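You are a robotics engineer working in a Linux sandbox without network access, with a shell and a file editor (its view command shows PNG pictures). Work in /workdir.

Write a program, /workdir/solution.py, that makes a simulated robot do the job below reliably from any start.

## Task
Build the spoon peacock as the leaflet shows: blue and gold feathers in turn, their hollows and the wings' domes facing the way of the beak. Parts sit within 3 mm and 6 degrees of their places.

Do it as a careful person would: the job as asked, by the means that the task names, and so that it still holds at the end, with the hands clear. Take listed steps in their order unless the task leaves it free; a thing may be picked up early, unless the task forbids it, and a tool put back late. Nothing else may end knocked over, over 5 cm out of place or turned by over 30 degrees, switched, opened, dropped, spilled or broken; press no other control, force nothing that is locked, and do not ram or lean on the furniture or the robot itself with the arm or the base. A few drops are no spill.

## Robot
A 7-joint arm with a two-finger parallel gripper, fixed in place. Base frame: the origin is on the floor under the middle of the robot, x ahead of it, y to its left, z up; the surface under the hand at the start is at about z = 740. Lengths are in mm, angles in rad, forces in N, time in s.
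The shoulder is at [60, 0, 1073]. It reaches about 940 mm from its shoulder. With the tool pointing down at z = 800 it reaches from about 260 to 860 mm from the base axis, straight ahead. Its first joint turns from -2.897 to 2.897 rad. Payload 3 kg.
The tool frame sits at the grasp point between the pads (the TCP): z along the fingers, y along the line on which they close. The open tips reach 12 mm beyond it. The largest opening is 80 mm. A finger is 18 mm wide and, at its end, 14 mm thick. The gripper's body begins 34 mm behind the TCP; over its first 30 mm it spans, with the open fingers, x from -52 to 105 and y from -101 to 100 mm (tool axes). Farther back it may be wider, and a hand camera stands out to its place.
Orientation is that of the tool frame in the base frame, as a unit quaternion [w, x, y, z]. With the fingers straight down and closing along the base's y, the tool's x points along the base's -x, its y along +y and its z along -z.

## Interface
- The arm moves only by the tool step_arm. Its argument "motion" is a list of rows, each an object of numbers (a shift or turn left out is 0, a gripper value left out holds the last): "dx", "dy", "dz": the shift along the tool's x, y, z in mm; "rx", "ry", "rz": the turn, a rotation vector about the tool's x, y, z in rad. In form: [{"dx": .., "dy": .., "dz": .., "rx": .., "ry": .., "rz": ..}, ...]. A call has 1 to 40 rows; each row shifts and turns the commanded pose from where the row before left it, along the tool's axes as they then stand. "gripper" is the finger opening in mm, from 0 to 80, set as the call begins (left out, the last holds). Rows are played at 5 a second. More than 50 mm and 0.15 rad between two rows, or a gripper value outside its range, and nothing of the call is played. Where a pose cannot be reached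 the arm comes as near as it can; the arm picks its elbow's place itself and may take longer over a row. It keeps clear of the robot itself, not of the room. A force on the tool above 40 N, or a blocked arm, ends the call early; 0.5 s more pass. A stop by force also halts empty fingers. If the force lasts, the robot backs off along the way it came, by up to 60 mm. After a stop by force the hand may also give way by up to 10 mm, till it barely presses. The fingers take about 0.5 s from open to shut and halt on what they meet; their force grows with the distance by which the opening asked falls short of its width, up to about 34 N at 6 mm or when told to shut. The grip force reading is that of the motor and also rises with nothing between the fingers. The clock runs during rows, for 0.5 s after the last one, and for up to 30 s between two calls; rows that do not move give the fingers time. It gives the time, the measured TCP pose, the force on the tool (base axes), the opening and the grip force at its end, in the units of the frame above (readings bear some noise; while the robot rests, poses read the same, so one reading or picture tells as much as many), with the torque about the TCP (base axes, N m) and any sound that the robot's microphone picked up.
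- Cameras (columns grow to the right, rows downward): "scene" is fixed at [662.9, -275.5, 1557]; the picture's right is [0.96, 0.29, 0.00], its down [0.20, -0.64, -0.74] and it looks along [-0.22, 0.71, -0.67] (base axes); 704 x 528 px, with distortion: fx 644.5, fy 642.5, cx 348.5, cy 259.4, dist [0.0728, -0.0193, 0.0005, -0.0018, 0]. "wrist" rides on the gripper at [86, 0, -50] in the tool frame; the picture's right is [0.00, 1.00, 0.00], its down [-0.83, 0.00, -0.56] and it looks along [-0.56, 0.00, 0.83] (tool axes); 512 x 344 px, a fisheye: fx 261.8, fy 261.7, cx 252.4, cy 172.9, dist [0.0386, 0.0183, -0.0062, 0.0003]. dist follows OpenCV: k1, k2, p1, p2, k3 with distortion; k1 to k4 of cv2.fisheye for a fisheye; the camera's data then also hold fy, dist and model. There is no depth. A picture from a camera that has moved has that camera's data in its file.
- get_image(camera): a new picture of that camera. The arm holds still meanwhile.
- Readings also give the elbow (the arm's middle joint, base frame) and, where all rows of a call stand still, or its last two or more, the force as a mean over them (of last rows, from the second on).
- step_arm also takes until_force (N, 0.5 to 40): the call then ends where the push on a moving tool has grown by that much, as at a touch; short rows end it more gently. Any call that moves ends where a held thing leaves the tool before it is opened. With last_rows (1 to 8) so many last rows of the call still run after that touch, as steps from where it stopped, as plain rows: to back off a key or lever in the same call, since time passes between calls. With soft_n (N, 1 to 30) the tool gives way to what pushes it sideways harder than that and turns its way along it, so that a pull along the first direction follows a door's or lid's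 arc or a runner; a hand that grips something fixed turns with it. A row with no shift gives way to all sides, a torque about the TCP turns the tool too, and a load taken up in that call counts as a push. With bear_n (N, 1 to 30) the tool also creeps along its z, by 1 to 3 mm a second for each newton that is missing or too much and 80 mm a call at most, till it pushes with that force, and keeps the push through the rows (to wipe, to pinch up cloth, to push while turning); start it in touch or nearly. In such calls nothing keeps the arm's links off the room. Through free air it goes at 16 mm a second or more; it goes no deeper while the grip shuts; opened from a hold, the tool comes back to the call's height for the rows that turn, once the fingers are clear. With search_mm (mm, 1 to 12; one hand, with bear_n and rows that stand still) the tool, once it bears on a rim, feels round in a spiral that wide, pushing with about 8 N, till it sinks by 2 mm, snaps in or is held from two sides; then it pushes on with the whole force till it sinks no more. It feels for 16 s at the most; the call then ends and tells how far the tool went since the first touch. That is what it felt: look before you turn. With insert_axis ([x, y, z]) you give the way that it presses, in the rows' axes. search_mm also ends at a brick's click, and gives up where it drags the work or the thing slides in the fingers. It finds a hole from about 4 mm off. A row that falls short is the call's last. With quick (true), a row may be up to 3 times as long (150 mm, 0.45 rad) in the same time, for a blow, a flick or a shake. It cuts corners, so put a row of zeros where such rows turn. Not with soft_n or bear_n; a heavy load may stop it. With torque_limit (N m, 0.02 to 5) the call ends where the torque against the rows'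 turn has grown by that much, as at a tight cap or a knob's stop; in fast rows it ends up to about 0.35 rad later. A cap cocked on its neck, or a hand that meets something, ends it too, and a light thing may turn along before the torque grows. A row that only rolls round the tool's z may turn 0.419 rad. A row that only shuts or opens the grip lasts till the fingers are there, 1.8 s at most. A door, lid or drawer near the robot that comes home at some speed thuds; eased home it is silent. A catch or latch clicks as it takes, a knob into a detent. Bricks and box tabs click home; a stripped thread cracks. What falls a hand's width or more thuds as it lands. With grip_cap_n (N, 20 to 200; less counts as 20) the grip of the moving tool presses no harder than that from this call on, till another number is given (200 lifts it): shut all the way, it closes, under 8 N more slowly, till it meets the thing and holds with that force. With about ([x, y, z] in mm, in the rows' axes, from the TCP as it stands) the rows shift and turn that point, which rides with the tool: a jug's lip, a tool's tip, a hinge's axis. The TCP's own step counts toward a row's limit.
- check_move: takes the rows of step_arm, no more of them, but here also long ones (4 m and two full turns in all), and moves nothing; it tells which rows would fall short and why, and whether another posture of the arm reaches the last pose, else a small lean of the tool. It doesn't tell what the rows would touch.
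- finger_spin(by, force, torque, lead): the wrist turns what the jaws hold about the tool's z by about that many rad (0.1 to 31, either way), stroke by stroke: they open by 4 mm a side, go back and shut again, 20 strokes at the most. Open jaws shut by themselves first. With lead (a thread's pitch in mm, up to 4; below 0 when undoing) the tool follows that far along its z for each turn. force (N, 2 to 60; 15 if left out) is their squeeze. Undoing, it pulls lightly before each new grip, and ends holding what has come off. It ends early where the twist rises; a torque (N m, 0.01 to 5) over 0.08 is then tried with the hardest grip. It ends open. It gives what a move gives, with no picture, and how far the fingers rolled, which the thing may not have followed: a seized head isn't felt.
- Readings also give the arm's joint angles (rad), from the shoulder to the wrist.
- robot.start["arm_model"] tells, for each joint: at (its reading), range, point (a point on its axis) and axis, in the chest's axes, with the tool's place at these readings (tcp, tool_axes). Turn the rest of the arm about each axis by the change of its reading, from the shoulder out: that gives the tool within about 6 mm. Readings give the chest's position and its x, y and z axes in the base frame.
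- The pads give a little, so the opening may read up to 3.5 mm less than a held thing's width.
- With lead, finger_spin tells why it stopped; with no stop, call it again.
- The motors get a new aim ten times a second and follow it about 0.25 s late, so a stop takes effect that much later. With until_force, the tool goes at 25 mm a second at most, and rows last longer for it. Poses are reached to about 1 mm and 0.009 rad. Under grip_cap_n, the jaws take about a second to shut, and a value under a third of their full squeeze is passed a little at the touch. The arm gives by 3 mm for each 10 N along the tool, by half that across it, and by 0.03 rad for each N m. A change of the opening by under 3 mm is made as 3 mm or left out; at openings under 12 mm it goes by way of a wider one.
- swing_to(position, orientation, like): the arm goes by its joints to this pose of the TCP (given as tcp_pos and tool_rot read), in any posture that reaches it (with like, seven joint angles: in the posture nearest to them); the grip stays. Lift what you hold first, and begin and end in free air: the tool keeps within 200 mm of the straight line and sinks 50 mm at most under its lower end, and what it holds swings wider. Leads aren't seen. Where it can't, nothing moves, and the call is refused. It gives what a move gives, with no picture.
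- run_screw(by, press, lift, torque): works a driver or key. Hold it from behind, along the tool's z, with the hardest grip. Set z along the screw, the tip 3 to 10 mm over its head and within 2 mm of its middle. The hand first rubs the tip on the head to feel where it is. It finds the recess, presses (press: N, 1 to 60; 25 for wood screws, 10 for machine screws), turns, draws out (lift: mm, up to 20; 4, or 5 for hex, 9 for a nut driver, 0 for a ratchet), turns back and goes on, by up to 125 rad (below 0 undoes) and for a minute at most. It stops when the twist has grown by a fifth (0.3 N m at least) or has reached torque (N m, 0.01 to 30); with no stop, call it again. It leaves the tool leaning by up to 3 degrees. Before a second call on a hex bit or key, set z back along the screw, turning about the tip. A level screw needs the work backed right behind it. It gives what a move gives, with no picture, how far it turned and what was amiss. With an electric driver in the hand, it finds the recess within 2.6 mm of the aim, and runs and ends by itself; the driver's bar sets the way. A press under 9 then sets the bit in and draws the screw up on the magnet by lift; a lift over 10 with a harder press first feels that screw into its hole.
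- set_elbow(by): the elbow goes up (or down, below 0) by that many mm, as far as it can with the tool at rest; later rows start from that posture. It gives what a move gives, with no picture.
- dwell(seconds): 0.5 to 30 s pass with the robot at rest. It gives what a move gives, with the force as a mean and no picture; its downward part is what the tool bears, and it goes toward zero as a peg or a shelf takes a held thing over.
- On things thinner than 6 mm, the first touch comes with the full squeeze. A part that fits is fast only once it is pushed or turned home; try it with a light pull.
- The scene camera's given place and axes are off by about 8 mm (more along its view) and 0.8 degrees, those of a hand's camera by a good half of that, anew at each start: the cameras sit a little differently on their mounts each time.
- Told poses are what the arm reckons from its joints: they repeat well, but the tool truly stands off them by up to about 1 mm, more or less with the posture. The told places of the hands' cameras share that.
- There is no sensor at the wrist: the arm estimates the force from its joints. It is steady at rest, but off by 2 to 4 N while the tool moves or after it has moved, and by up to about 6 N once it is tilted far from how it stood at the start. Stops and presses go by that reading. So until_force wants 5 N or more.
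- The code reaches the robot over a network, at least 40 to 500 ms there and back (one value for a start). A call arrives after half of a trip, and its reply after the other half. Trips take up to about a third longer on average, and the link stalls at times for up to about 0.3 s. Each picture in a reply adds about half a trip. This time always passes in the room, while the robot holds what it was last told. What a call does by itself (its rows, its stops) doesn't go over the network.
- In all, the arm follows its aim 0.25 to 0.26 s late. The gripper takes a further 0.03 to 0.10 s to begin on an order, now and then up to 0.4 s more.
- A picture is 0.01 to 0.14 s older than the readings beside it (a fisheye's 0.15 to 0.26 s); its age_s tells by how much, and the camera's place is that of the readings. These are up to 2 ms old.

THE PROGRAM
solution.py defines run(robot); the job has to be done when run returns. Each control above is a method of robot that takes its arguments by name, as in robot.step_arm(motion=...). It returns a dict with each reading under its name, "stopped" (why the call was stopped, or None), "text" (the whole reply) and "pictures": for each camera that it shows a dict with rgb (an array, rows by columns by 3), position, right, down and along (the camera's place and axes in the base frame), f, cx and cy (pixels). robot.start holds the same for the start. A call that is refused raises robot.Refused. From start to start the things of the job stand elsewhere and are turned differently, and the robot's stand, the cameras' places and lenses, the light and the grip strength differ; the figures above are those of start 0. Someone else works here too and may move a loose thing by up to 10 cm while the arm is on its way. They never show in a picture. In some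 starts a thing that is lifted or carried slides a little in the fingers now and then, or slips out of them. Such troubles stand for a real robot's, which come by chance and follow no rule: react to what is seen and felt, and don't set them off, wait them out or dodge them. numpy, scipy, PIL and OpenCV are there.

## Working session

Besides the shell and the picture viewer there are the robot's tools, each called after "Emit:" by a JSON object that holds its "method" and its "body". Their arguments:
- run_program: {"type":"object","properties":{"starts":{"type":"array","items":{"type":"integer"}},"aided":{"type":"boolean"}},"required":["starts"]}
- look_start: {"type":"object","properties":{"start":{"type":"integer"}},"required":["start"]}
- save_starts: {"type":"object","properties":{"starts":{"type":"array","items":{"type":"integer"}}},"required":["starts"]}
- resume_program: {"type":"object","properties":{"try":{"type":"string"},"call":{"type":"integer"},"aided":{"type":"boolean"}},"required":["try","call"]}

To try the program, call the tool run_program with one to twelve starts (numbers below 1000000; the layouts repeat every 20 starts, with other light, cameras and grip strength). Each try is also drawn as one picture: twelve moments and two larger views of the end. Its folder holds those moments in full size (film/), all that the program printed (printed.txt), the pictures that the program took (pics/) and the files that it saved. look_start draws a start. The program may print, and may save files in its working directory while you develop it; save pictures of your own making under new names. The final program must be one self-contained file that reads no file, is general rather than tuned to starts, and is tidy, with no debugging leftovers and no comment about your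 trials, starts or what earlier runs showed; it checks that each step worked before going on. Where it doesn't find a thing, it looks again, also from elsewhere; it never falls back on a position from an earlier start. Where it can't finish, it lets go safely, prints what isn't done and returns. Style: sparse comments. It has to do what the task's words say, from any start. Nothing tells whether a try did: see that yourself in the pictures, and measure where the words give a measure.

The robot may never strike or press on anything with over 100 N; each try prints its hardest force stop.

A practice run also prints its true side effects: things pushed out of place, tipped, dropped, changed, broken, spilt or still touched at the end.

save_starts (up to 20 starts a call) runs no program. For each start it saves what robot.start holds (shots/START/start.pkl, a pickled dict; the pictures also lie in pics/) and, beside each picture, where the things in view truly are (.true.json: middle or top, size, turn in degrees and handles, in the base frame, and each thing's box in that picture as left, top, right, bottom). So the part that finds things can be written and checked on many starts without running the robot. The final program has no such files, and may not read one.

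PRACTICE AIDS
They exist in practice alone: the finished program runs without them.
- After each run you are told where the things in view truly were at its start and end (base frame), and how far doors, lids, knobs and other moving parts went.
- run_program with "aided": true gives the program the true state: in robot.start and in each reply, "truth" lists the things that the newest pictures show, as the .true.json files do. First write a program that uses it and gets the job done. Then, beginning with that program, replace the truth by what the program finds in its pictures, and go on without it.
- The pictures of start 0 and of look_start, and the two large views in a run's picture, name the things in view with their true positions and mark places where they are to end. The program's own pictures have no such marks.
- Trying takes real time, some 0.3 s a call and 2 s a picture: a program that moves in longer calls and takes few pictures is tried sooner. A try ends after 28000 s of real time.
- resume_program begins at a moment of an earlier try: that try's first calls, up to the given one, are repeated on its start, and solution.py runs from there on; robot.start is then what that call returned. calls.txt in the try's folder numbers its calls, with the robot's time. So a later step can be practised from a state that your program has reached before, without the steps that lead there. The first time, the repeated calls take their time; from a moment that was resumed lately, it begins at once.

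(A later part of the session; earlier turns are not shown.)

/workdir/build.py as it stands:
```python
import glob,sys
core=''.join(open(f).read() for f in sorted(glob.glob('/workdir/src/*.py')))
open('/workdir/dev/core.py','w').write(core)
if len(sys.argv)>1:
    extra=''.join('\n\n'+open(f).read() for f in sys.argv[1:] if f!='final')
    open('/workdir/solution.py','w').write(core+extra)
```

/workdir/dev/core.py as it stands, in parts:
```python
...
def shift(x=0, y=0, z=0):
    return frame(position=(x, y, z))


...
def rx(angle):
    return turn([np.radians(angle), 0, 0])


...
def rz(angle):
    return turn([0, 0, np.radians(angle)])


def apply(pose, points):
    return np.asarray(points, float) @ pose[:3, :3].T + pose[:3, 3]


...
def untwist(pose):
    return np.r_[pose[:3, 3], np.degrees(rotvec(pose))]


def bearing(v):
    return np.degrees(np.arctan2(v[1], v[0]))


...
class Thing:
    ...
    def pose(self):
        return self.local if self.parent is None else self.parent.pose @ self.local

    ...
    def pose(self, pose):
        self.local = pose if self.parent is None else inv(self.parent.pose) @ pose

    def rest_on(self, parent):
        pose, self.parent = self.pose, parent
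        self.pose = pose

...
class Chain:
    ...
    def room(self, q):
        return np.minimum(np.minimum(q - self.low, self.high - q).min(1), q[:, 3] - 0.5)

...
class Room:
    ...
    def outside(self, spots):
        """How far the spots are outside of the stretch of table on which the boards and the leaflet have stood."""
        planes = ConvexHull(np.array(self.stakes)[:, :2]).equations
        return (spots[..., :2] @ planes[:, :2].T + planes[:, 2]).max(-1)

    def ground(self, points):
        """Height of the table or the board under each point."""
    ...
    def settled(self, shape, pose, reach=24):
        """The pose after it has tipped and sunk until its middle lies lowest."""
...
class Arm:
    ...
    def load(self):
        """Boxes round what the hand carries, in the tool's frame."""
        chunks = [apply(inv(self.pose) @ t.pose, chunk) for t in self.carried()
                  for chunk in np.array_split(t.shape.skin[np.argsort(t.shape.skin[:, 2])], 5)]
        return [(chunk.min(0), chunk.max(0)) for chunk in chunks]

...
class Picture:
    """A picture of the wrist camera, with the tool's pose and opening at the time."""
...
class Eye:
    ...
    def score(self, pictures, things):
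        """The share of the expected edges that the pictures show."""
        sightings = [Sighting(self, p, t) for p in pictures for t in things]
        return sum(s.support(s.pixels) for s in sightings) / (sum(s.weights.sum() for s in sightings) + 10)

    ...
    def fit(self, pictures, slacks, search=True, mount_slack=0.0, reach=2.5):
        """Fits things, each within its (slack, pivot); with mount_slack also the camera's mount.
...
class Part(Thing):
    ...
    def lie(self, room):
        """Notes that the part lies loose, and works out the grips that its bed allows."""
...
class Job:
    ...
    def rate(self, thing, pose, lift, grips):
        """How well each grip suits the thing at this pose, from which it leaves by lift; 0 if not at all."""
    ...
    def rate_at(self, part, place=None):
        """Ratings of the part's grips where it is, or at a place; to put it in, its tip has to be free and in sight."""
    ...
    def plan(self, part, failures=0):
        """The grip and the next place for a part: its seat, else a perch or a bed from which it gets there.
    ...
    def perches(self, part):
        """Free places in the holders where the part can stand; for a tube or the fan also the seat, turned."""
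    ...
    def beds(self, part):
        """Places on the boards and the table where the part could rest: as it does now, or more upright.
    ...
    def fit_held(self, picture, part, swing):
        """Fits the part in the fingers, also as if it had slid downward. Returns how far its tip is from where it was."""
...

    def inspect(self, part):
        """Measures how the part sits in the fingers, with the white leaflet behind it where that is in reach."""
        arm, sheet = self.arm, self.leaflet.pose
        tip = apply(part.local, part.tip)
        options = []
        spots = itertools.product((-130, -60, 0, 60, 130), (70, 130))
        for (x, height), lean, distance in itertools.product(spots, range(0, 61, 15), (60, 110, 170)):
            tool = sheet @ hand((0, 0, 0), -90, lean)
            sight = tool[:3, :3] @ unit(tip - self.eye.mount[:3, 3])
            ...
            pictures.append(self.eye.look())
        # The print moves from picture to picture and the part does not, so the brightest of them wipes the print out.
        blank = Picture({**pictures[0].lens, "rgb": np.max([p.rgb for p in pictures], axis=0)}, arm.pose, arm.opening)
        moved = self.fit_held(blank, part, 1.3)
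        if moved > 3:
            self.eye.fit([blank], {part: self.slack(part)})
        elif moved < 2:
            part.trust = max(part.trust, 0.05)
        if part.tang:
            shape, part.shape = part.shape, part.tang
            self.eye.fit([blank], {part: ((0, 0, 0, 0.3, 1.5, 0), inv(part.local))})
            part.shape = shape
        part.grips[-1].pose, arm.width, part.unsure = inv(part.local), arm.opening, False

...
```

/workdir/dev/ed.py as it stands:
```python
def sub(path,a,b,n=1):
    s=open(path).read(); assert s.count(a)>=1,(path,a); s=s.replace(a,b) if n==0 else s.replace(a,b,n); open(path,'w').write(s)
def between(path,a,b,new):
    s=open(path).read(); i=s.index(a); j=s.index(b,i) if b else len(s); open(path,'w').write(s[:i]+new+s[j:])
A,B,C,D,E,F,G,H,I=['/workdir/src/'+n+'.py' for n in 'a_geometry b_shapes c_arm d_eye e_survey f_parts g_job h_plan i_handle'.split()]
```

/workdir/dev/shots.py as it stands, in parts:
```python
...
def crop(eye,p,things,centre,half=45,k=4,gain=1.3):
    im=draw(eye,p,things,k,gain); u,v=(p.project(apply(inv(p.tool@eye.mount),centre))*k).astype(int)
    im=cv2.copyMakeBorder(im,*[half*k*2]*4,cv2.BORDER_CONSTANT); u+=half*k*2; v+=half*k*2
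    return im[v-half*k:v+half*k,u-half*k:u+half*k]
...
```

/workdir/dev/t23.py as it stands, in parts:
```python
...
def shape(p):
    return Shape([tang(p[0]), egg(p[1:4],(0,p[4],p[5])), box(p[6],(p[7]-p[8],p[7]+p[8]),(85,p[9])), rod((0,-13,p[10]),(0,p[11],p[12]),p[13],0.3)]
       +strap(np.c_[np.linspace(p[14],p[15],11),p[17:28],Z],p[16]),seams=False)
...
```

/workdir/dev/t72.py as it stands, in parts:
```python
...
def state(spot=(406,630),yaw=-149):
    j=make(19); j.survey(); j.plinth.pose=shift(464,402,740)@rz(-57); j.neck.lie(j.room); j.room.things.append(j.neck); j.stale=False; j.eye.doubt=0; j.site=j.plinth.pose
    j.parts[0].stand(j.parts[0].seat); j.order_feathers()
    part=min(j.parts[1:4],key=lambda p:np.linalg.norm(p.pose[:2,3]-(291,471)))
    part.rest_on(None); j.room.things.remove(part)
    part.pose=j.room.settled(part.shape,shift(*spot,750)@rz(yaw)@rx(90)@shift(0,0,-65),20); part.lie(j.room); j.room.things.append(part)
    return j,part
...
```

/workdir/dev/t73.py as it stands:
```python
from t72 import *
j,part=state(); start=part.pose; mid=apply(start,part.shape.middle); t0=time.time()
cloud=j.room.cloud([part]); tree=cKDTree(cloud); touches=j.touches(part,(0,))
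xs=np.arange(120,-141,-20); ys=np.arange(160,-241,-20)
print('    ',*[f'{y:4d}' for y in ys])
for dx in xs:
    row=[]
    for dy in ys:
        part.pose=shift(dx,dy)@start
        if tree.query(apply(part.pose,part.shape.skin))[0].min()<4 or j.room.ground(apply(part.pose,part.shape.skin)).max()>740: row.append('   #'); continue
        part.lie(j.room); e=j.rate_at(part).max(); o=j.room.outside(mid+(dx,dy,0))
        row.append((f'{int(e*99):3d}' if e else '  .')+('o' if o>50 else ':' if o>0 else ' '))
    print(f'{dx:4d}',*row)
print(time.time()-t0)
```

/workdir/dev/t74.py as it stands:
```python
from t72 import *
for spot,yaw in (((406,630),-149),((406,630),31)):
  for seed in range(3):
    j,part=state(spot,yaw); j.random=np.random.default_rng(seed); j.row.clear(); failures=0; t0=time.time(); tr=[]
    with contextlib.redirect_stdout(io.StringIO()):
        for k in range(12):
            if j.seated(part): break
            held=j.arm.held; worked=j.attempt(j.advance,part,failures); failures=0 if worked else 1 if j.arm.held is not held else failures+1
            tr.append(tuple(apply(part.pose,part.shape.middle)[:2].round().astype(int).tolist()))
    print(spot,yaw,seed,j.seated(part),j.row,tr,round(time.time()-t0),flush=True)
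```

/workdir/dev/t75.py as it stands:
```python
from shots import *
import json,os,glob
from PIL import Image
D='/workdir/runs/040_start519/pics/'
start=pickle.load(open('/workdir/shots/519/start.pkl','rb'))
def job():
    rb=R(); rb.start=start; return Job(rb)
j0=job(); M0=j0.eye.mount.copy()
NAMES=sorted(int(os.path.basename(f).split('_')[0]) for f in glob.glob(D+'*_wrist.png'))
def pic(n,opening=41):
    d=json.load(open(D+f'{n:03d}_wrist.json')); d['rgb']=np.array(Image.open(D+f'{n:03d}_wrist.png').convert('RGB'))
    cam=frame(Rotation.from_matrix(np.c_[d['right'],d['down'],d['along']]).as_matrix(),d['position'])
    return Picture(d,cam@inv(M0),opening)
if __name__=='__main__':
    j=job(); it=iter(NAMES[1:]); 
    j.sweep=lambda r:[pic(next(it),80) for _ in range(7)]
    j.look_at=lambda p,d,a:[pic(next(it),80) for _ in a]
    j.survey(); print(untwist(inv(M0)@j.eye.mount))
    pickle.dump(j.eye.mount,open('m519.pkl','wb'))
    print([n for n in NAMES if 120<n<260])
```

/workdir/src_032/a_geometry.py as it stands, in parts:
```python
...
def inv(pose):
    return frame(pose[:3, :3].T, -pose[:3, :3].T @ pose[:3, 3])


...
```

View /workdir/v/a.png

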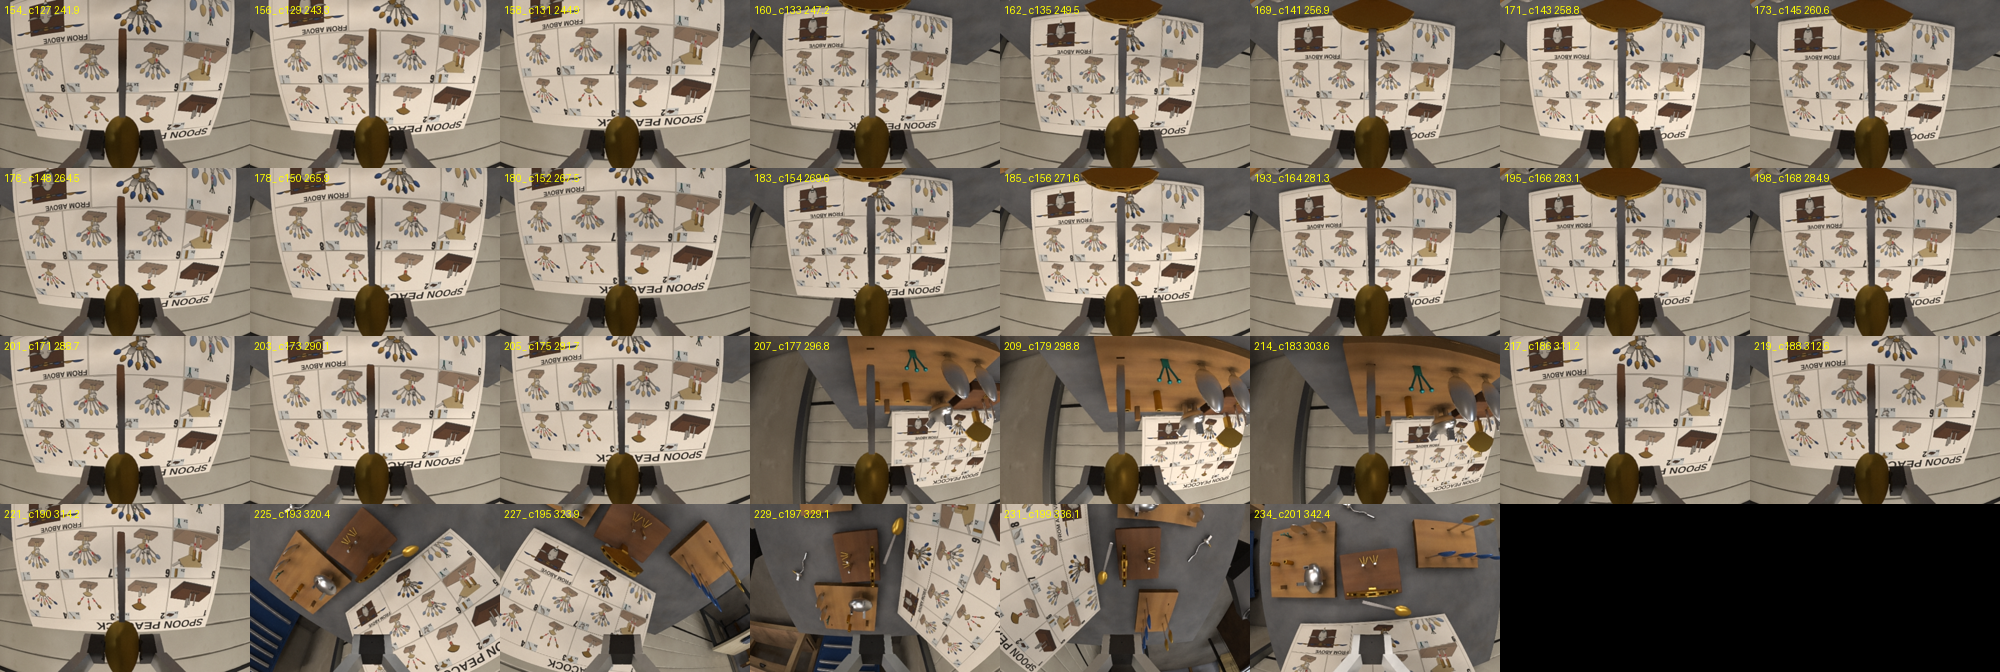

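```bash
cd /workdir/dev && cat t74.txt; cat > t76.py <<'E'
from t75 import *
j=job(); j.eye.mount=pickle.load(open('m519.pkl','rb')); j.eye.doubt=0
part=j.parts[1]; j.room.things[:]=[part]; part.rest_on(None)
j.room.stakes=[(0,0,0),(900,900,0),(900,-900,0)]
part.pose=j.room.settled(part.shape,shift(500,0,750)@rx(-90)@shift(0,0,-65),20); part.lie(j.room)
grips=[g for g in part.grips if g.width>20]
print([(g.pose[:3,3].round(0).tolist(),g.pose[:3,2].round(2).tolist()) for g in grips])
ims=[]
for names in ((154,156,158),(176,178,180),(201,203,205),(217,219,221)):
    P=[pic(n,28) for n in names]
    x,y,z,w=Rotation.from_matrix(P[0].tool[:3,:3]).as_quat(); j.arm.reading=dict(start,tcp_pos=P[0].tool[:3,3],tool_rot=[w,x,y,z],opening=28)
    blank=Picture({**P[0].lens,'rgb':np.max([p.rgb for p in P],0)},j.arm.pose,28); part.parent=j.arm; j.arm.held=part; j.arm.width=28
    res=[]
    for k,g in enumerate(grips):
        part.local=inv(g.pose); part.down=-j.arm.pose[2,:3]; part.trust=0.05
        m=j.fit_held(blank,part,1.3); res.append((j.eye.score([blank],[part]),k,part.local))
    s,k,L=max(res,key=lambda r:r[0]); part.local=L
    print(names,k,round(s,3),untwist(grips[k].pose@L).round(1))
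    ims.append(np.vstack([crop(j.eye,blank,[part],apply(part.pose,(0,0,z)),half=h,k=kk) for z,h,kk in ((10,20,8),(105,80,2))]))
    for roll in (-20,-14,-7,0,7,14,20):
        pivot=shift(*grips[k].pose[:3,3]*(0,0,1))
        part.local=L@pivot@rz(roll)@inv(pivot)
        s=j.eye.fit([blank],{part:((0.4,0.6,0.6,1.3,0.8,4),pivot)})[0]
        print('   ',roll,round(s,3),untwist(inv(pivot)@inv(L)@part.local@pivot).round(1),(apply(inv(L)@part.local,(0,0,0))).round(1))
cv2.imwrite('/workdir/v/a.png',np.hstack(ims))
E
OMP_NUM_THREADS=1 python t76.py
```

```text
(406, 630) -149 0 False ['RAKE', 'RAKE', 'RAKE', 'RAKE', 'RAKE', 'RAKE', 'RAKE', 'RAKE', 'RAKE', 'RAKE', 'RAKE', 'RAKE'] [(361, 666), (340, 733), (343, 698), (333, 732), (357, 707), (360, 672), (346, 704), (364, 675), (343, 702), (363, 673), (352, 706), (325, 729)] 53
[([0.0, -8.0, 109.0], [-0.0, 1.0, -0.05]), ([0.0, -10.0, 113.0], [-0.0, 0.92, 0.38]), ([0.0, -11.0, 110.0], [-0.0, 0.82, 0.58]), ([0.0, -11.0, 107.0], [-0.0, 0.73, 0.69]), ([-0.0, -8.0, 109.0], [-0.0, 1.0, -0.05]), ([0.0, -11.0, 106.0], [0.0, 0.89, -0.46]), ([0.0, -11.0, 109.0], [0.0, 0.76, -0.65]), ([0.0, -11.0, 112.0], [0.0, 0.66, -0.75])]
(154, 156, 158) 7 0.791 [-2.2  5.5  0.5  2.7  0.5  0.5]
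    -20 0.768 [ -0.1  -0.5  -0.1   0.3  -0.1 -11.9] [ 0.1  0.  -0.1]
    -14 0.822 [-0.   0.2 -0.  -0.  -0.1 -6.3] [ 0.2  0.1 -0. ]
    -7 0.837 [-0.1 -0.2 -0.1  0.1 -0.1 -7.9] [ 0.1  0.1 -0.1]
    0 0.79 [-0.   0.2 -0.  -0.  -0.   0.5] [ 0.   0.2 -0. ]
    7 0.799 [ 0.   0.2 -0.1  0.  -0.   2.7] [ 0.   0.2 -0.1]
    14 0.786 [-0.   0.4 -0.1 -0.1 -0.   2.2] [-0.   0.3 -0.1]
    20 0.703 [ 0.   0.  -0.3  0.3 -0.  12.4] [-0.   0.7 -0.3]
(176, 178, 180) 7 0.795 [-0.5  4.8  0.7  2.2 -0.4  0.6]
    -20 0.809 [ -0.   -0.1  -0.    0.2  -0.1 -10.3] [ 0.1  0.3 -0. ]
    -14 0.777 [ -0.1  -0.3  -0.1   0.3  -0.1 -12.1] [ 0.1  0.2 -0.1]
    -7 0.836 [-0.   0.3 -0.  -0.  -0.1 -7. ] [ 0.2  0.3 -0. ]
    0 0.832 [-0.   0.1 -0.   0.1 -0.1 -7.7] [ 0.1  0.2 -0. ]
    7 0.795 [ 0.   0.4 -0.1 -0.2  0.   3.4] [ 0.   0.1 -0.1]
    14 0.773 [-0.   0.7 -0.  -0.3  0.1  2.2] [-0.1  0.1 -0. ]
    20 0.692 [ 0.   0.8 -0.2  0.1  0.  10.1] [-0.   1.1 -0.2]
(201, 203, 205) 7 0.8 [-0.   5.1  0.9  2.4 -0.7  0.6]
    -20 0.818 [ -0.    0.1  -0.    0.   -0.1 -10.3] [ 0.2  0.1 -0. ]
    -14 0.819 [-0.   0.2  0.  -0.1 -0.1 -9.7] [0.2 0.1 0. ]
    -7 0.799 [ -0.1  -0.1  -0.1   0.1  -0.1 -10.9] [ 0.1  0.  -0.1]
    0 0.83 [-0.   0.1 -0.1 -0.  -0.1 -8.6] [ 0.1  0.1 -0.1]
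    7 0.793 [ 0.1  0.4 -0.1 -0.   0.   4.1] [-0.   0.3 -0.1]
    14 0.768 [-0.   0.7 -0.  -0.2  0.   2.1] [-0.   0.3 -0. ]
    20 0.619 [ 0.1  0.4 -0.3  0.3  0.1 15.3] [-0.1  0.9 -0.3]
(217, 219, 221) 7 0.837 [-0.4  4.1  0.8  1.8 -0.4 -6.6]
    -20 0.791 [-0.  -0.   0.1  0.  -0.  -4.4] [0.1 0.  0.1]
    -14 0.8 [-0.   0.1  0.  -0.  -0.  -3.2] [0.1 0.  0. ]
    -7 0.822 [-0.   0.2  0.1 -0.1 -0.  -1.7] [0.1 0.  0.1]
    0 0.833 [-0.   0.3  0.1 -0.2 -0.1 -0.5] [0.1 0.  0.1]
    7 0.819 [-0.   0.1  0.  -0.  -0.  -1.4] [0. 0. 0.]
    14 0.778 [-0.   0.5 -0.  -0.1  0.1 11.2] [-0.1  0.3 -0. ]
    20 0.747 [-0.1  0.6  0.  -0.2  0.1  9.5] [-0.2  0.3  0. ]
```

View /workdir/v/a.png

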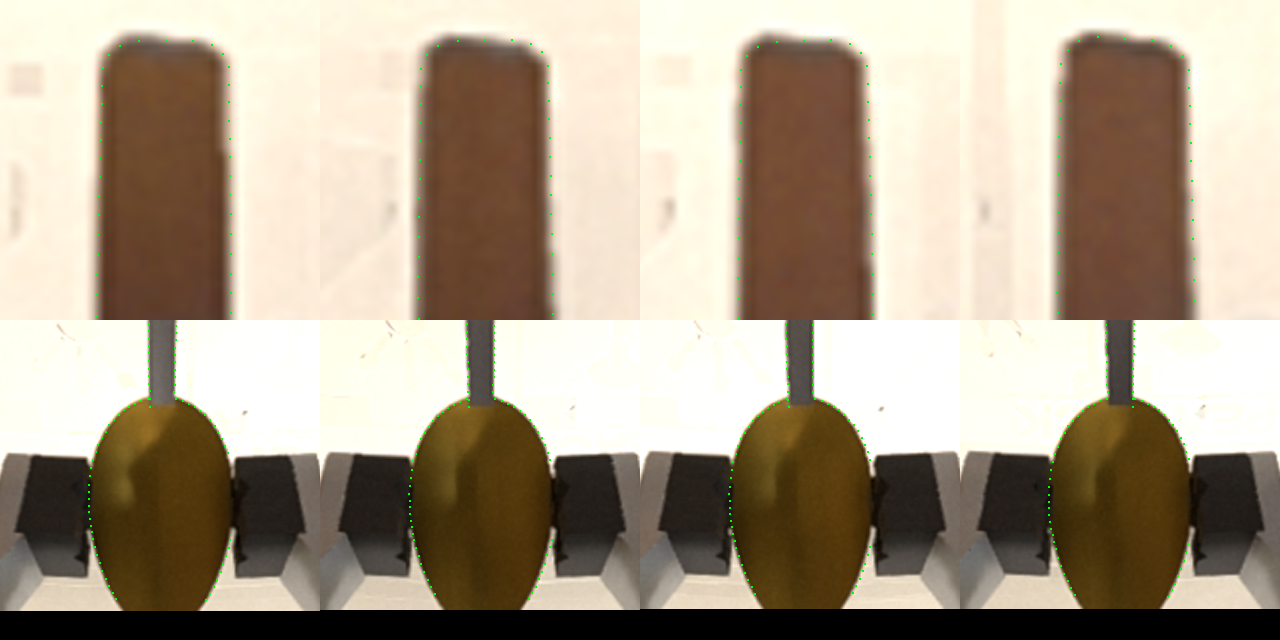

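```bash
cd /workdir && pkill -f t74.py; cat dev/t74.txt; PYTHONPATH=dev python - <<'E'
from ed import *
sub(I,'''    def inspect(self, part):''','''    def fit_roll(self, picture, part):
        """Fits a part that is held by its rim as if it had rolled about its length."""
        start, pivot = part.local, shift(z=inv(part.local)[2, 3])
        results = [(self.eye.score([picture], [part]) + 0.02, start)]
        for roll in (-14, -7, 7, 14):
            part.local = start @ rz(roll)
            results.append((self.eye.fit([picture], {part: ((0.4, 0.6, 0.6, 1.3, 0.8, 4), pivot)})[0], part.local))
        part.local = max(results, key=lambda result: result[0])[1]

    def inspect(self, part):''')
sub(I,'''        if part.tang:
            shape, part.shape = part.shape, part.tang
''','''        if part.tang:
            if arm.width > 20:
                self.fit_roll(blank, part)
            shape, part.shape = part.shape, part.tang
''')
E
python build.py; cd dev; export OMP_NUM_THREADS=1; python t73.py & python t72.py | head -12; wait
```

```text
(406, 630) -149 0 False ['RAKE', 'RAKE', 'RAKE', 'RAKE', 'RAKE', 'RAKE', 'RAKE', 'RAKE', 'RAKE', 'RAKE', 'RAKE', 'RAKE'] [(361, 666), (340, 733), (343, 698), (333, 732), (357, 707), (360, 672), (346, 704), (364, 675), (343, 702), (363, 673), (352, 706), (325, 729)] 53
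[[ -0.86  -0.    -0.52 439.48]
 [ -0.52   0.     0.86 574.28]
 [ -0.     1.    -0.   741.18]
 [  0.     0.     0.     1.  ]] [383.34 667.71 740.97] 1 [[ 1.  0.  0.  0.]
 [ 0.  1.  0.  0.]
 [ 0.  0.  1. 34.]
 [ 0.  0.  0.  1.]]
here [0. 0. 0. 0. 0. 0. 0. 0. 0. 0. 0. 0. 0. 0. 0. 0.]
direct [1.   0.84 0.84 0.73 0.66 0.84 0.21 0.73 0.   0.   0.   0.   0.   0.   0.   0.  ]
perches [1.   0.84 0.84 0.73 1.   0.84 0.84 0.73 0.   0.   1.   0.63 0.   0.   0.   0.  ]
59 beds [0.   0.   0.   0.   0.   0.   0.   0.   0.75 0.75 0.   0.   0.75 0.7  0.   0.  ]
0 6.7 [  0.   3. 116.] -1.0 0.0
      160  140  120  100   80   60   40   20    0  -20  -40  -60  -80 -100 -120 -140 -160 -180 -200 -220 -240
 120    #    #    #    #    #    #    #    #    #    #    #    #    #    #   .    .    .    .     #    #    #
 100    #    #    #    #    #    #    #    #    #    #    #    #    #   .    .    .    .     #    #    #    #
  80    #    #    #    #    #    #    #    #    #    #    #    #   .    .    .    .     #    #    #    #    #
  60   .o    #    #    #    #    #    #    #    #    #    #   .    .    .     #    #    #    #    #    #    #
  40   .o   .o    #    #    #    #    #    #    #    #   .    .    .     #    #    #    #    #    #    #    #
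  20   .o   .o   .o    #    #    #    #   .    .    .    .    .    .     #    #    #    #    #    #    #    #
   0   .o   .o   .o   .:    #    #   .    .    .    .    .    .    .    .     #    #    #    #    #    #    #
 -20   .o   .o   .o   .o  37:  13:   .   29    .    .    .    .    .     #    #    #    #    #    #    #    #
 -40   .o  16o  36o  10o  48:  55:  55:   .    .    .    .    .     #    #    #    #    #    #    #    #    #
 -60  34o  50o  37o  43o  55:   .:   .:   .    .    .    .     #    #    #    #    #    #    #    #    #    #
 -80  45o  55o  37o  43o  55o   .:  26:   .:   .    .     #    #    #    #    #    #    #    #    #    #    #
-100  20o  30o  17o  51o  55o  55:  35:   .:   .     #    #    #    #    #    #    #    #    #    #    #    #
-120  22o  31o  31o  55o  55o  55o  42:   .:    #    #    #    #    #    #    #    #    #    #    #    #  55:
-140  23o  31o  40o  55o  55o  55o  48:    #    #    #    #    #    #    #    #    #    #    #    #  55:  55:
2.3471288681030273
```

View /workdir/v/b.png

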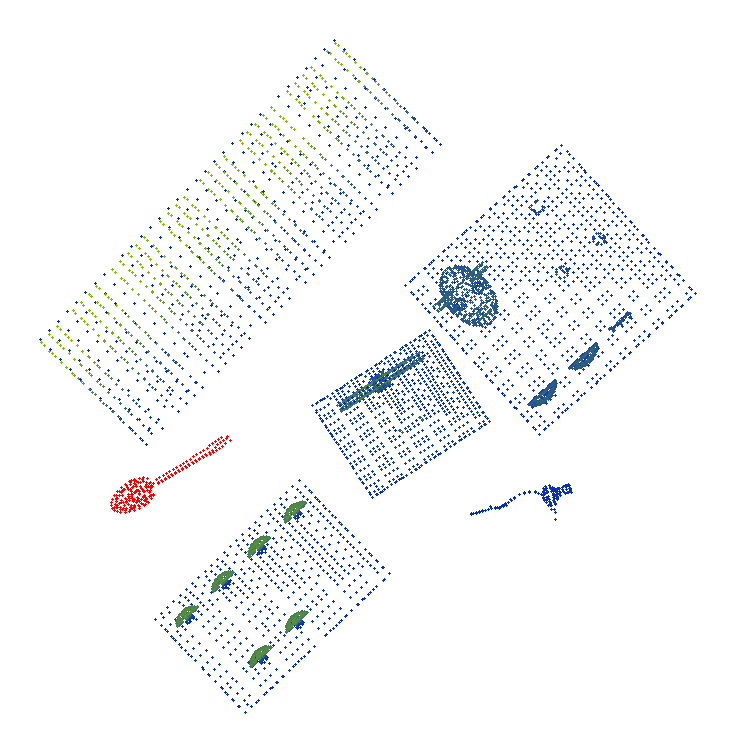

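```bash
cd /workdir/dev; export OMP_NUM_THREADS=1; cat > t77.py <<'E'
from t72 import *
np.set_printoptions(precision=2,suppress=True,linewidth=200)
j,part=state(); start=part.pose; mid=apply(start,part.shape.middle); print(mid)
for k,g in enumerate(part.grips): print(k,round(g.width,1),g.pose[:3,3].round(0),g.pose[:3,2].round(2),g.pose[:3,0].round(2),round(g.cost,1))
for xy in ((361,666),(340,733),(333,732),(325,729),(300,720)):
    part.pose=shift(*(xy-mid[:2]))@start; part.lie(j.room); part.snags=2
    print(xy,'here',j.rate_at(part)[8:], j.plan(part,0))
    P=np.max([j.rate_at(part,p) for p in j.perches(part)],0); print('  perch',P[8:])
    B=j.beds(part); R=np.array([j.rate_at(part,b) for b in B]); print('  ',len(B),'beds',R.max(0)[8:], (R[:,8:]>0).sum(0))
    print('  ',[(b.pose[:2,3].round().tolist(),round(bearing(b.pose[:,2])),r[8:].tolist()) for b,r in zip(B,R.round(1)) if r.any()][:30])
E
python t77.py
```

```text
[392.9  651.21 742.19]
0 6.7 [  0.   3. 116.] [ 0.    0.03 -1.  ] [1. 0. 0.] 0.0
1 6.7 [  0.   3. 116.] [ 0.26  0.03 -0.97] [ 0.97 -0.01  0.26] 0.4
2 6.7 [  0.   3. 116.] [-0.26  0.03 -0.97] [ 0.97  0.01 -0.26] 0.4
3 6.7 [  0.   3. 116.] [ 0.5   0.03 -0.87] [ 0.87 -0.01  0.5 ] 0.8
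4 6.7 [  0.   3. 116.] [ 0.    0.03 -1.  ] [-1.  0.  0.] 0.0
5 6.7 [  0.   3. 116.] [-0.26  0.03 -0.97] [-0.97 -0.01  0.26] 0.4
6 6.7 [  0.   3. 116.] [ 0.26  0.03 -0.97] [-0.97  0.01 -0.26] 0.4
7 6.7 [  0.   3. 116.] [-0.5   0.03 -0.87] [-0.87 -0.01  0.5 ] 0.8
8 5.9 [-0. 12. 74.] [ 0. -1.  0.] [-0. -0. -1.] 0.0
9 5.7 [-0. 15. 70.] [-0.   -0.91 -0.42] [-0.    0.42 -0.91] 0.0
10 5.6 [-0. 15. 74.] [-0.   -0.79 -0.61] [-0.    0.61 -0.79] 0.0
11 5.6 [ 0. 15. 76.] [-0.   -0.7  -0.72] [ 0.    0.72 -0.7 ] 0.0
12 5.9 [ 0. 12. 74.] [ 0. -1.  0.] [0. 0. 1.] 0.0
13 5.5 [ 0. 15. 78.] [ 0.   -0.91  0.42] [0.   0.42 0.91] 0.0
14 5.5 [ 0. 15. 74.] [ 0.   -0.79  0.62] [0.   0.62 0.79] 0.0
15 5.5 [ 0. 15. 72.] [ 0.   -0.69  0.72] [0.   0.72 0.69] 0.0
(361, 666) here [0. 0. 0. 0. 0. 0. 0. 0.] None
  perch [0.   0.   1.   0.63 0.   0.   0.   0.  ]
   59 beds [0.75 0.75 0.   0.   0.75 0.7  0.   0.  ] [7 4 0 0 7 1 0 0]
   [([373.0, 463.0], -116, [0.0, 0.2, 0.0, 0.0, 0.7, 0.0, 0.0, 0.0]), ([394.0, 477.0], 42, [0.0, 0.7, 0.0, 0.0, 0.0, 0.0, 0.0, 0.0]), ([505.0, 493.0], 154, [0.6, 0.0, 0.0, 0.0, 0.0, 0.0, 0.0, 0.0]), ([434.0, 707.0], -138, [0.7, 0.0, 0.0, 0.0, 0.0, 0.0, 0.0, 0.0]), ([413.0, 723.0], -116, [0.7, 0.0, 0.0, 0.0, 0.6, 0.0, 0.0, 0.0]), ([339.0, 712.0], -48, [0.0, 0.0, 0.0, 0.0, 0.0, 0.7, 0.0, 0.0]), ([334.0, 617.0], 42, [0.7, 0.0, 0.0, 0.0, 0.7, 0.0, 0.0, 0.0]), ([355.0, 601.0], 65, [0.7, 0.0, 0.0, 0.0, 0.7, 0.0, 0.0, 0.0]), ([429.0, 612.0], 132, [0.7, 0.6, 0.0, 0.0, 0.5, 0.0, 0.0, 0.0]), ([445.0, 633.0], 154, [0.7, 0.0, 0.0, 0.0, 0.7, 0.0, 0.0, 0.0]), ([448.0, 685.0], -161, [0.0, 0.0, 0.0, 0.0, 0.7, 0.0, 0.0, 0.0]), ([681.0, 406.0], -71, [0.0, 0.7, 0.0, 0.0, 0.0, 0.0, 0.0, 0.0])]
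(340, 733) here [0.54 0.   0.   0.   0.   0.49 0.   0.  ] None
  perch [0.   0.   1.   0.63 0.   0.   0.   0.  ]
   59 beds [0.75 0.75 0.   0.   0.75 0.7  0.   0.  ] [7 4 0 0 7 1 0 0]
   [([373.0, 463.0], -116, [0.0, 0.2, 0.0, 0.0, 0.7, 0.0, 0.0, 0.0]), ([394.0, 477.0], 42, [0.0, 0.7, 0.0, 0.0, 0.0, 0.0, 0.0, 0.0]), ([505.0, 493.0], 154, [0.6, 0.0, 0.0, 0.0, 0.0, 0.0, 0.0, 0.0]), ([434.0, 707.0], -138, [0.7, 0.0, 0.0, 0.0, 0.0, 0.0, 0.0, 0.0]), ([413.0, 723.0], -116, [0.7, 0.0, 0.0, 0.0, 0.6, 0.0, 0.0, 0.0]), ([339.0, 712.0], -48, [0.0, 0.0, 0.0, 0.0, 0.0, 0.7, 0.0, 0.0]), ([334.0, 617.0], 42, [0.7, 0.0, 0.0, 0.0, 0.7, 0.0, 0.0, 0.0]), ([355.0, 601.0], 65, [0.7, 0.0, 0.0, 0.0, 0.7, 0.0, 0.0, 0.0]), ([429.0, 612.0], 132, [0.7, 0.6, 0.0, 0.0, 0.5, 0.0, 0.0, 0.0]), ([445.0, 633.0], 154, [0.7, 0.0, 0.0, 0.0, 0.7, 0.0, 0.0, 0.0]), ([448.0, 685.0], -161, [0.0, 0.0, 0.0, 0.0, 0.7, 0.0, 0.0, 0.0]), ([681.0, 406.0], -71, [0.0, 0.7, 0.0, 0.0, 0.0, 0.0, 0.0, 0.0])]
(333, 732) here [0.56 0.   0.   0.   0.   0.5  0.   0.  ] None
  perch [0.   0.   1.   0.63 0.   0.   0.   0.  ]
   59 beds [0.75 0.75 0.   0.   0.75 0.7  0.   0.  ] [7 4 0 0 7 1 0 0]
   [([373.0, 463.0], -116, [0.0, 0.2, 0.0, 0.0, 0.7, 0.0, 0.0, 0.0]), ([394.0, 477.0], 42, [0.0, 0.7, 0.0, 0.0, 0.0, 0.0, 0.0, 0.0]), ([505.0, 493.0], 154, [0.6, 0.0, 0.0, 0.0, 0.0, 0.0, 0.0, 0.0]), ([434.0, 707.0], -138, [0.7, 0.0, 0.0, 0.0, 0.0, 0.0, 0.0, 0.0]), ([413.0, 723.0], -116, [0.7, 0.0, 0.0, 0.0, 0.6, 0.0, 0.0, 0.0]), ([339.0, 712.0], -48, [0.0, 0.0, 0.0, 0.0, 0.0, 0.7, 0.0, 0.0]), ([334.0, 617.0], 42, [0.7, 0.0, 0.0, 0.0, 0.7, 0.0, 0.0, 0.0]), ([355.0, 601.0], 65, [0.7, 0.0, 0.0, 0.0, 0.7, 0.0, 0.0, 0.0]), ([429.0, 612.0], 132, [0.7, 0.6, 0.0, 0.0, 0.5, 0.0, 0.0, 0.0]), ([445.0, 633.0], 154, [0.7, 0.0, 0.0, 0.0, 0.7, 0.0, 0.0, 0.0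]), ([448.0, 685.0], -161, [0.0, 0.0, 0.0, 0.0, 0.7, 0.0, 0.0, 0.0]), ([681.0, 406.0], -71, [0.0, 0.7, 0.0, 0.0, 0.0, 0.0, 0.0, 0.0])]
(325, 729) here [0.56 0.   0.   0.   0.   0.51 0.   0.  ] None
  perch [0.   0.   1.   0.63 0.   0.   0.   0.  ]
   59 beds [0.75 0.75 0.   0.   0.75 0.7  0.   0.  ] [7 4 0 0 7 1 0 0]
   [([373.0, 463.0], -116, [0.0, 0.2, 0.0, 0.0, 0.7, 0.0, 0.0, 0.0]), ([394.0, 477.0], 42, [0.0, 0.7, 0.0, 0.0, 0.0, 0.0, 0.0, 0.0]), ([505.0, 493.0], 154, [0.6, 0.0, 0.0, 0.0, 0.0, 0.0, 0.0, 0.0]), ([434.0, 707.0], -138, [0.7, 0.0, 0.0, 0.0, 0.0, 0.0, 0.0, 0.0]), ([413.0, 723.0], -116, [0.7, 0.0, 0.0, 0.0, 0.6, 0.0, 0.0, 0.0]), ([339.0, 712.0], -48, [0.0, 0.0, 0.0, 0.0, 0.0, 0.7, 0.0, 0.0]), ([334.0, 617.0], 42, [0.7, 0.0, 0.0, 0.0, 0.7, 0.0, 0.0, 0.0]), ([355.0, 601.0], 65, [0.7, 0.0, 0.0, 0.0, 0.7, 0.0, 0.0, 0.0]), ([429.0, 612.0], 132, [0.7, 0.6, 0.0, 0.0, 0.5, 0.0, 0.0, 0.0]), ([445.0, 633.0], 154, [0.7, 0.0, 0.0, 0.0, 0.7, 0.0, 0.0, 0.0]), ([448.0, 685.0], -161, [0.0, 0.0, 0.0, 0.0, 0.7, 0.0, 0.0, 0.0]), ([681.0, 406.0], -71, [0.0, 0.7, 0.0, 0.0, 0.0, 0.0, 0.0, 0.0])]
(300, 720) here [0.56 0.   0.   0.   0.   0.   0.   0.  ] None
  perch [0.   0.   1.   0.63 0.   0.   0.   0.  ]
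   59 beds [0.75 0.75 0.   0.   0.75 0.7  0.   0.  ] [7 4 0 0 7 1 0 0]
   [([373.0, 463.0], -116, [0.0, 0.2, 0.0, 0.0, 0.7, 0.0, 0.0, 0.0]), ([394.0, 477.0], 42, [0.0, 0.7, 0.0, 0.0, 0.0, 0.0, 0.0, 0.0]), ([505.0, 493.0], 154, [0.6, 0.0, 0.0, 0.0, 0.0, 0.0, 0.0, 0.0]), ([434.0, 707.0], -138, [0.7, 0.0, 0.0, 0.0, 0.0, 0.0, 0.0, 0.0]), ([413.0, 723.0], -116, [0.7, 0.0, 0.0, 0.0, 0.6, 0.0, 0.0, 0.0]), ([339.0, 712.0], -48, [0.0, 0.0, 0.0, 0.0, 0.0, 0.7, 0.0, 0.0]), ([334.0, 617.0], 42, [0.7, 0.0, 0.0, 0.0, 0.7, 0.0, 0.0, 0.0]), ([355.0, 601.0], 65, [0.7, 0.0, 0.0, 0.0, 0.7, 0.0, 0.0, 0.0]), ([429.0, 612.0], 132, [0.7, 0.6, 0.0, 0.0, 0.5, 0.0, 0.0, 0.0]), ([445.0, 633.0], 154, [0.7, 0.0, 0.0, 0.0, 0.7, 0.0, 0.0, 0.0]), ([448.0, 685.0], -161, [0.0, 0.0, 0.0, 0.0, 0.7, 0.0, 0.0, 0.0]), ([681.0, 406.0], -71, [0.0, 0.7, 0.0, 0.0, 0.0, 0.0, 0.0, 0.0])]
```

```bash
cd /workdir/dev; export OMP_NUM_THREADS=1; cat > t78.py <<'E'
from t72 import *
j,part=state(); start=part.pose; mid=apply(start,part.shape.middle); t0=time.time()
cloud=j.room.cloud([part]); tree=cKDTree(cloud)
xs=np.arange(700,160,-30); ys=np.arange(780,100,-30)
print('    ',*[f'{y:4d}' for y in ys])
G=part.grips[10:12]
for x in xs:
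    row=[]
    for y in ys:
        o=j.room.outside(np.array((x,y,0.))); n=0; free=0
        if o<70:
          for yaw in range(0,360,30):
            pose=shift(x,y)@rz(yaw)@shift(-mid[0],-mid[1])@start; pts=apply(pose,part.shape.skin)
            if tree.query(pts+(0,0,10))[0].min()<10 or j.room.ground(pts).max()>740: continue
            free+=1; n+=j.rate(part,pose,(0,0,25),G).any()
        row.append('    ' if o>=70 else '   #' if not free else (f'{n:3d}' if n else '  .')+('o' if o>25 else ':' if o>-20 else ' '))
    print(f'{x:4d}',*row)
print(time.time()-t0)
E
python t78.py; cd ..; python - <<'E'
from PIL import Image
import glob
W=Image.new('RGB',(400*5,300*4))
for n in range(20):
    W.paste(Image.open(f'/workdir/shots/{n}/pics/000_scene.png').resize((400,300)) if glob.glob(f'/workdir/shots/{n}/pics/000_scene.png') else Image.fromarray(__import__('pickle').load(open(f'/workdir/shots/{n}/start.pkl','rb'))['pictures']['scene']['rgb']).resize((400,300)),(400*(n%5),300*(n//5)))
W.save('/workdir/v/a.png')
E
```

```text
      780  750  720  690  660  630  600  570  540  510  480  450  420  390  360  330  300  270  240  210  180  150  120
 700                  .o   .o    #    #    #    #    #    #    #    #    #   .    .     #    #    #    #    #   1o   4o
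 670             .o   .o    #    #    #    #    #    #    #    #    #   .    .     #    #    #    #    #    #    #   3o
 640        .o   .o    #    #    #    #    #    #    #    #    #   .    .     #    #    #    #    #    #    #    #   .o
 610   .o   .o    #    #    #    #    #    #    #    #    #    #   .     #    #    #    #    #    #    #    #    #    #
 580   .o   .:    #    #    #    #    #    #    #    #    #   .    .     #    #    #    #    #    #    #    #    #    #
 550   .:    #    #    #    #    #    #    #    #   .    .    .     #    #    #    #    #    #    #    #    #    #    #
 520   .:    #    #    #    #    #    #    #    #   .    .     #    #    #    #    #    #    #    #    #    #    #   1o
 490   .o   .:    #    #    #    #    #   .    .    .     #    #    #    #    #    #    #    #    #    #    #   .o   1o
 460   .o   .:   .:    #    #    #   .    .    .    .     #    #    #    #    #    #    #    #    #   .:   .o   .o     
 430   .o   .o   .:   .     #   .    .    .    .    .     #    #    #    #    #    #    #   .:   .:   .o   1o          
 400   .o   .o   .:   .:   .    .    .    .     #    #    #    #    #    #    #   1:    #    #    #   .o               
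 370        .o   .:   .:   .    .    .     #    #    #    #    #    #   .    .:    #    #    #    #                    
 340        1o   1o   1:   .:   .     #    #    #    #    #    #    #   .:   2:   2o   2o   .o                         
 310             1o   1:   1:    #    #    #    #    #    #    #    #   .:   7o   5o   8o                              
 280             1o   1o   .:    #    #    #    #    #    #    #    #   4o   7o                                        
 250             2o   2o   .:    #    #    #    #    #    #    #   2o   4o                                             
 220                  2o   1o    #    #    #    #    #    #   1o   2o                                                  
 190                       1o   .o    #    #    #    #   .o   1o                                                       
4.420085906982422
```

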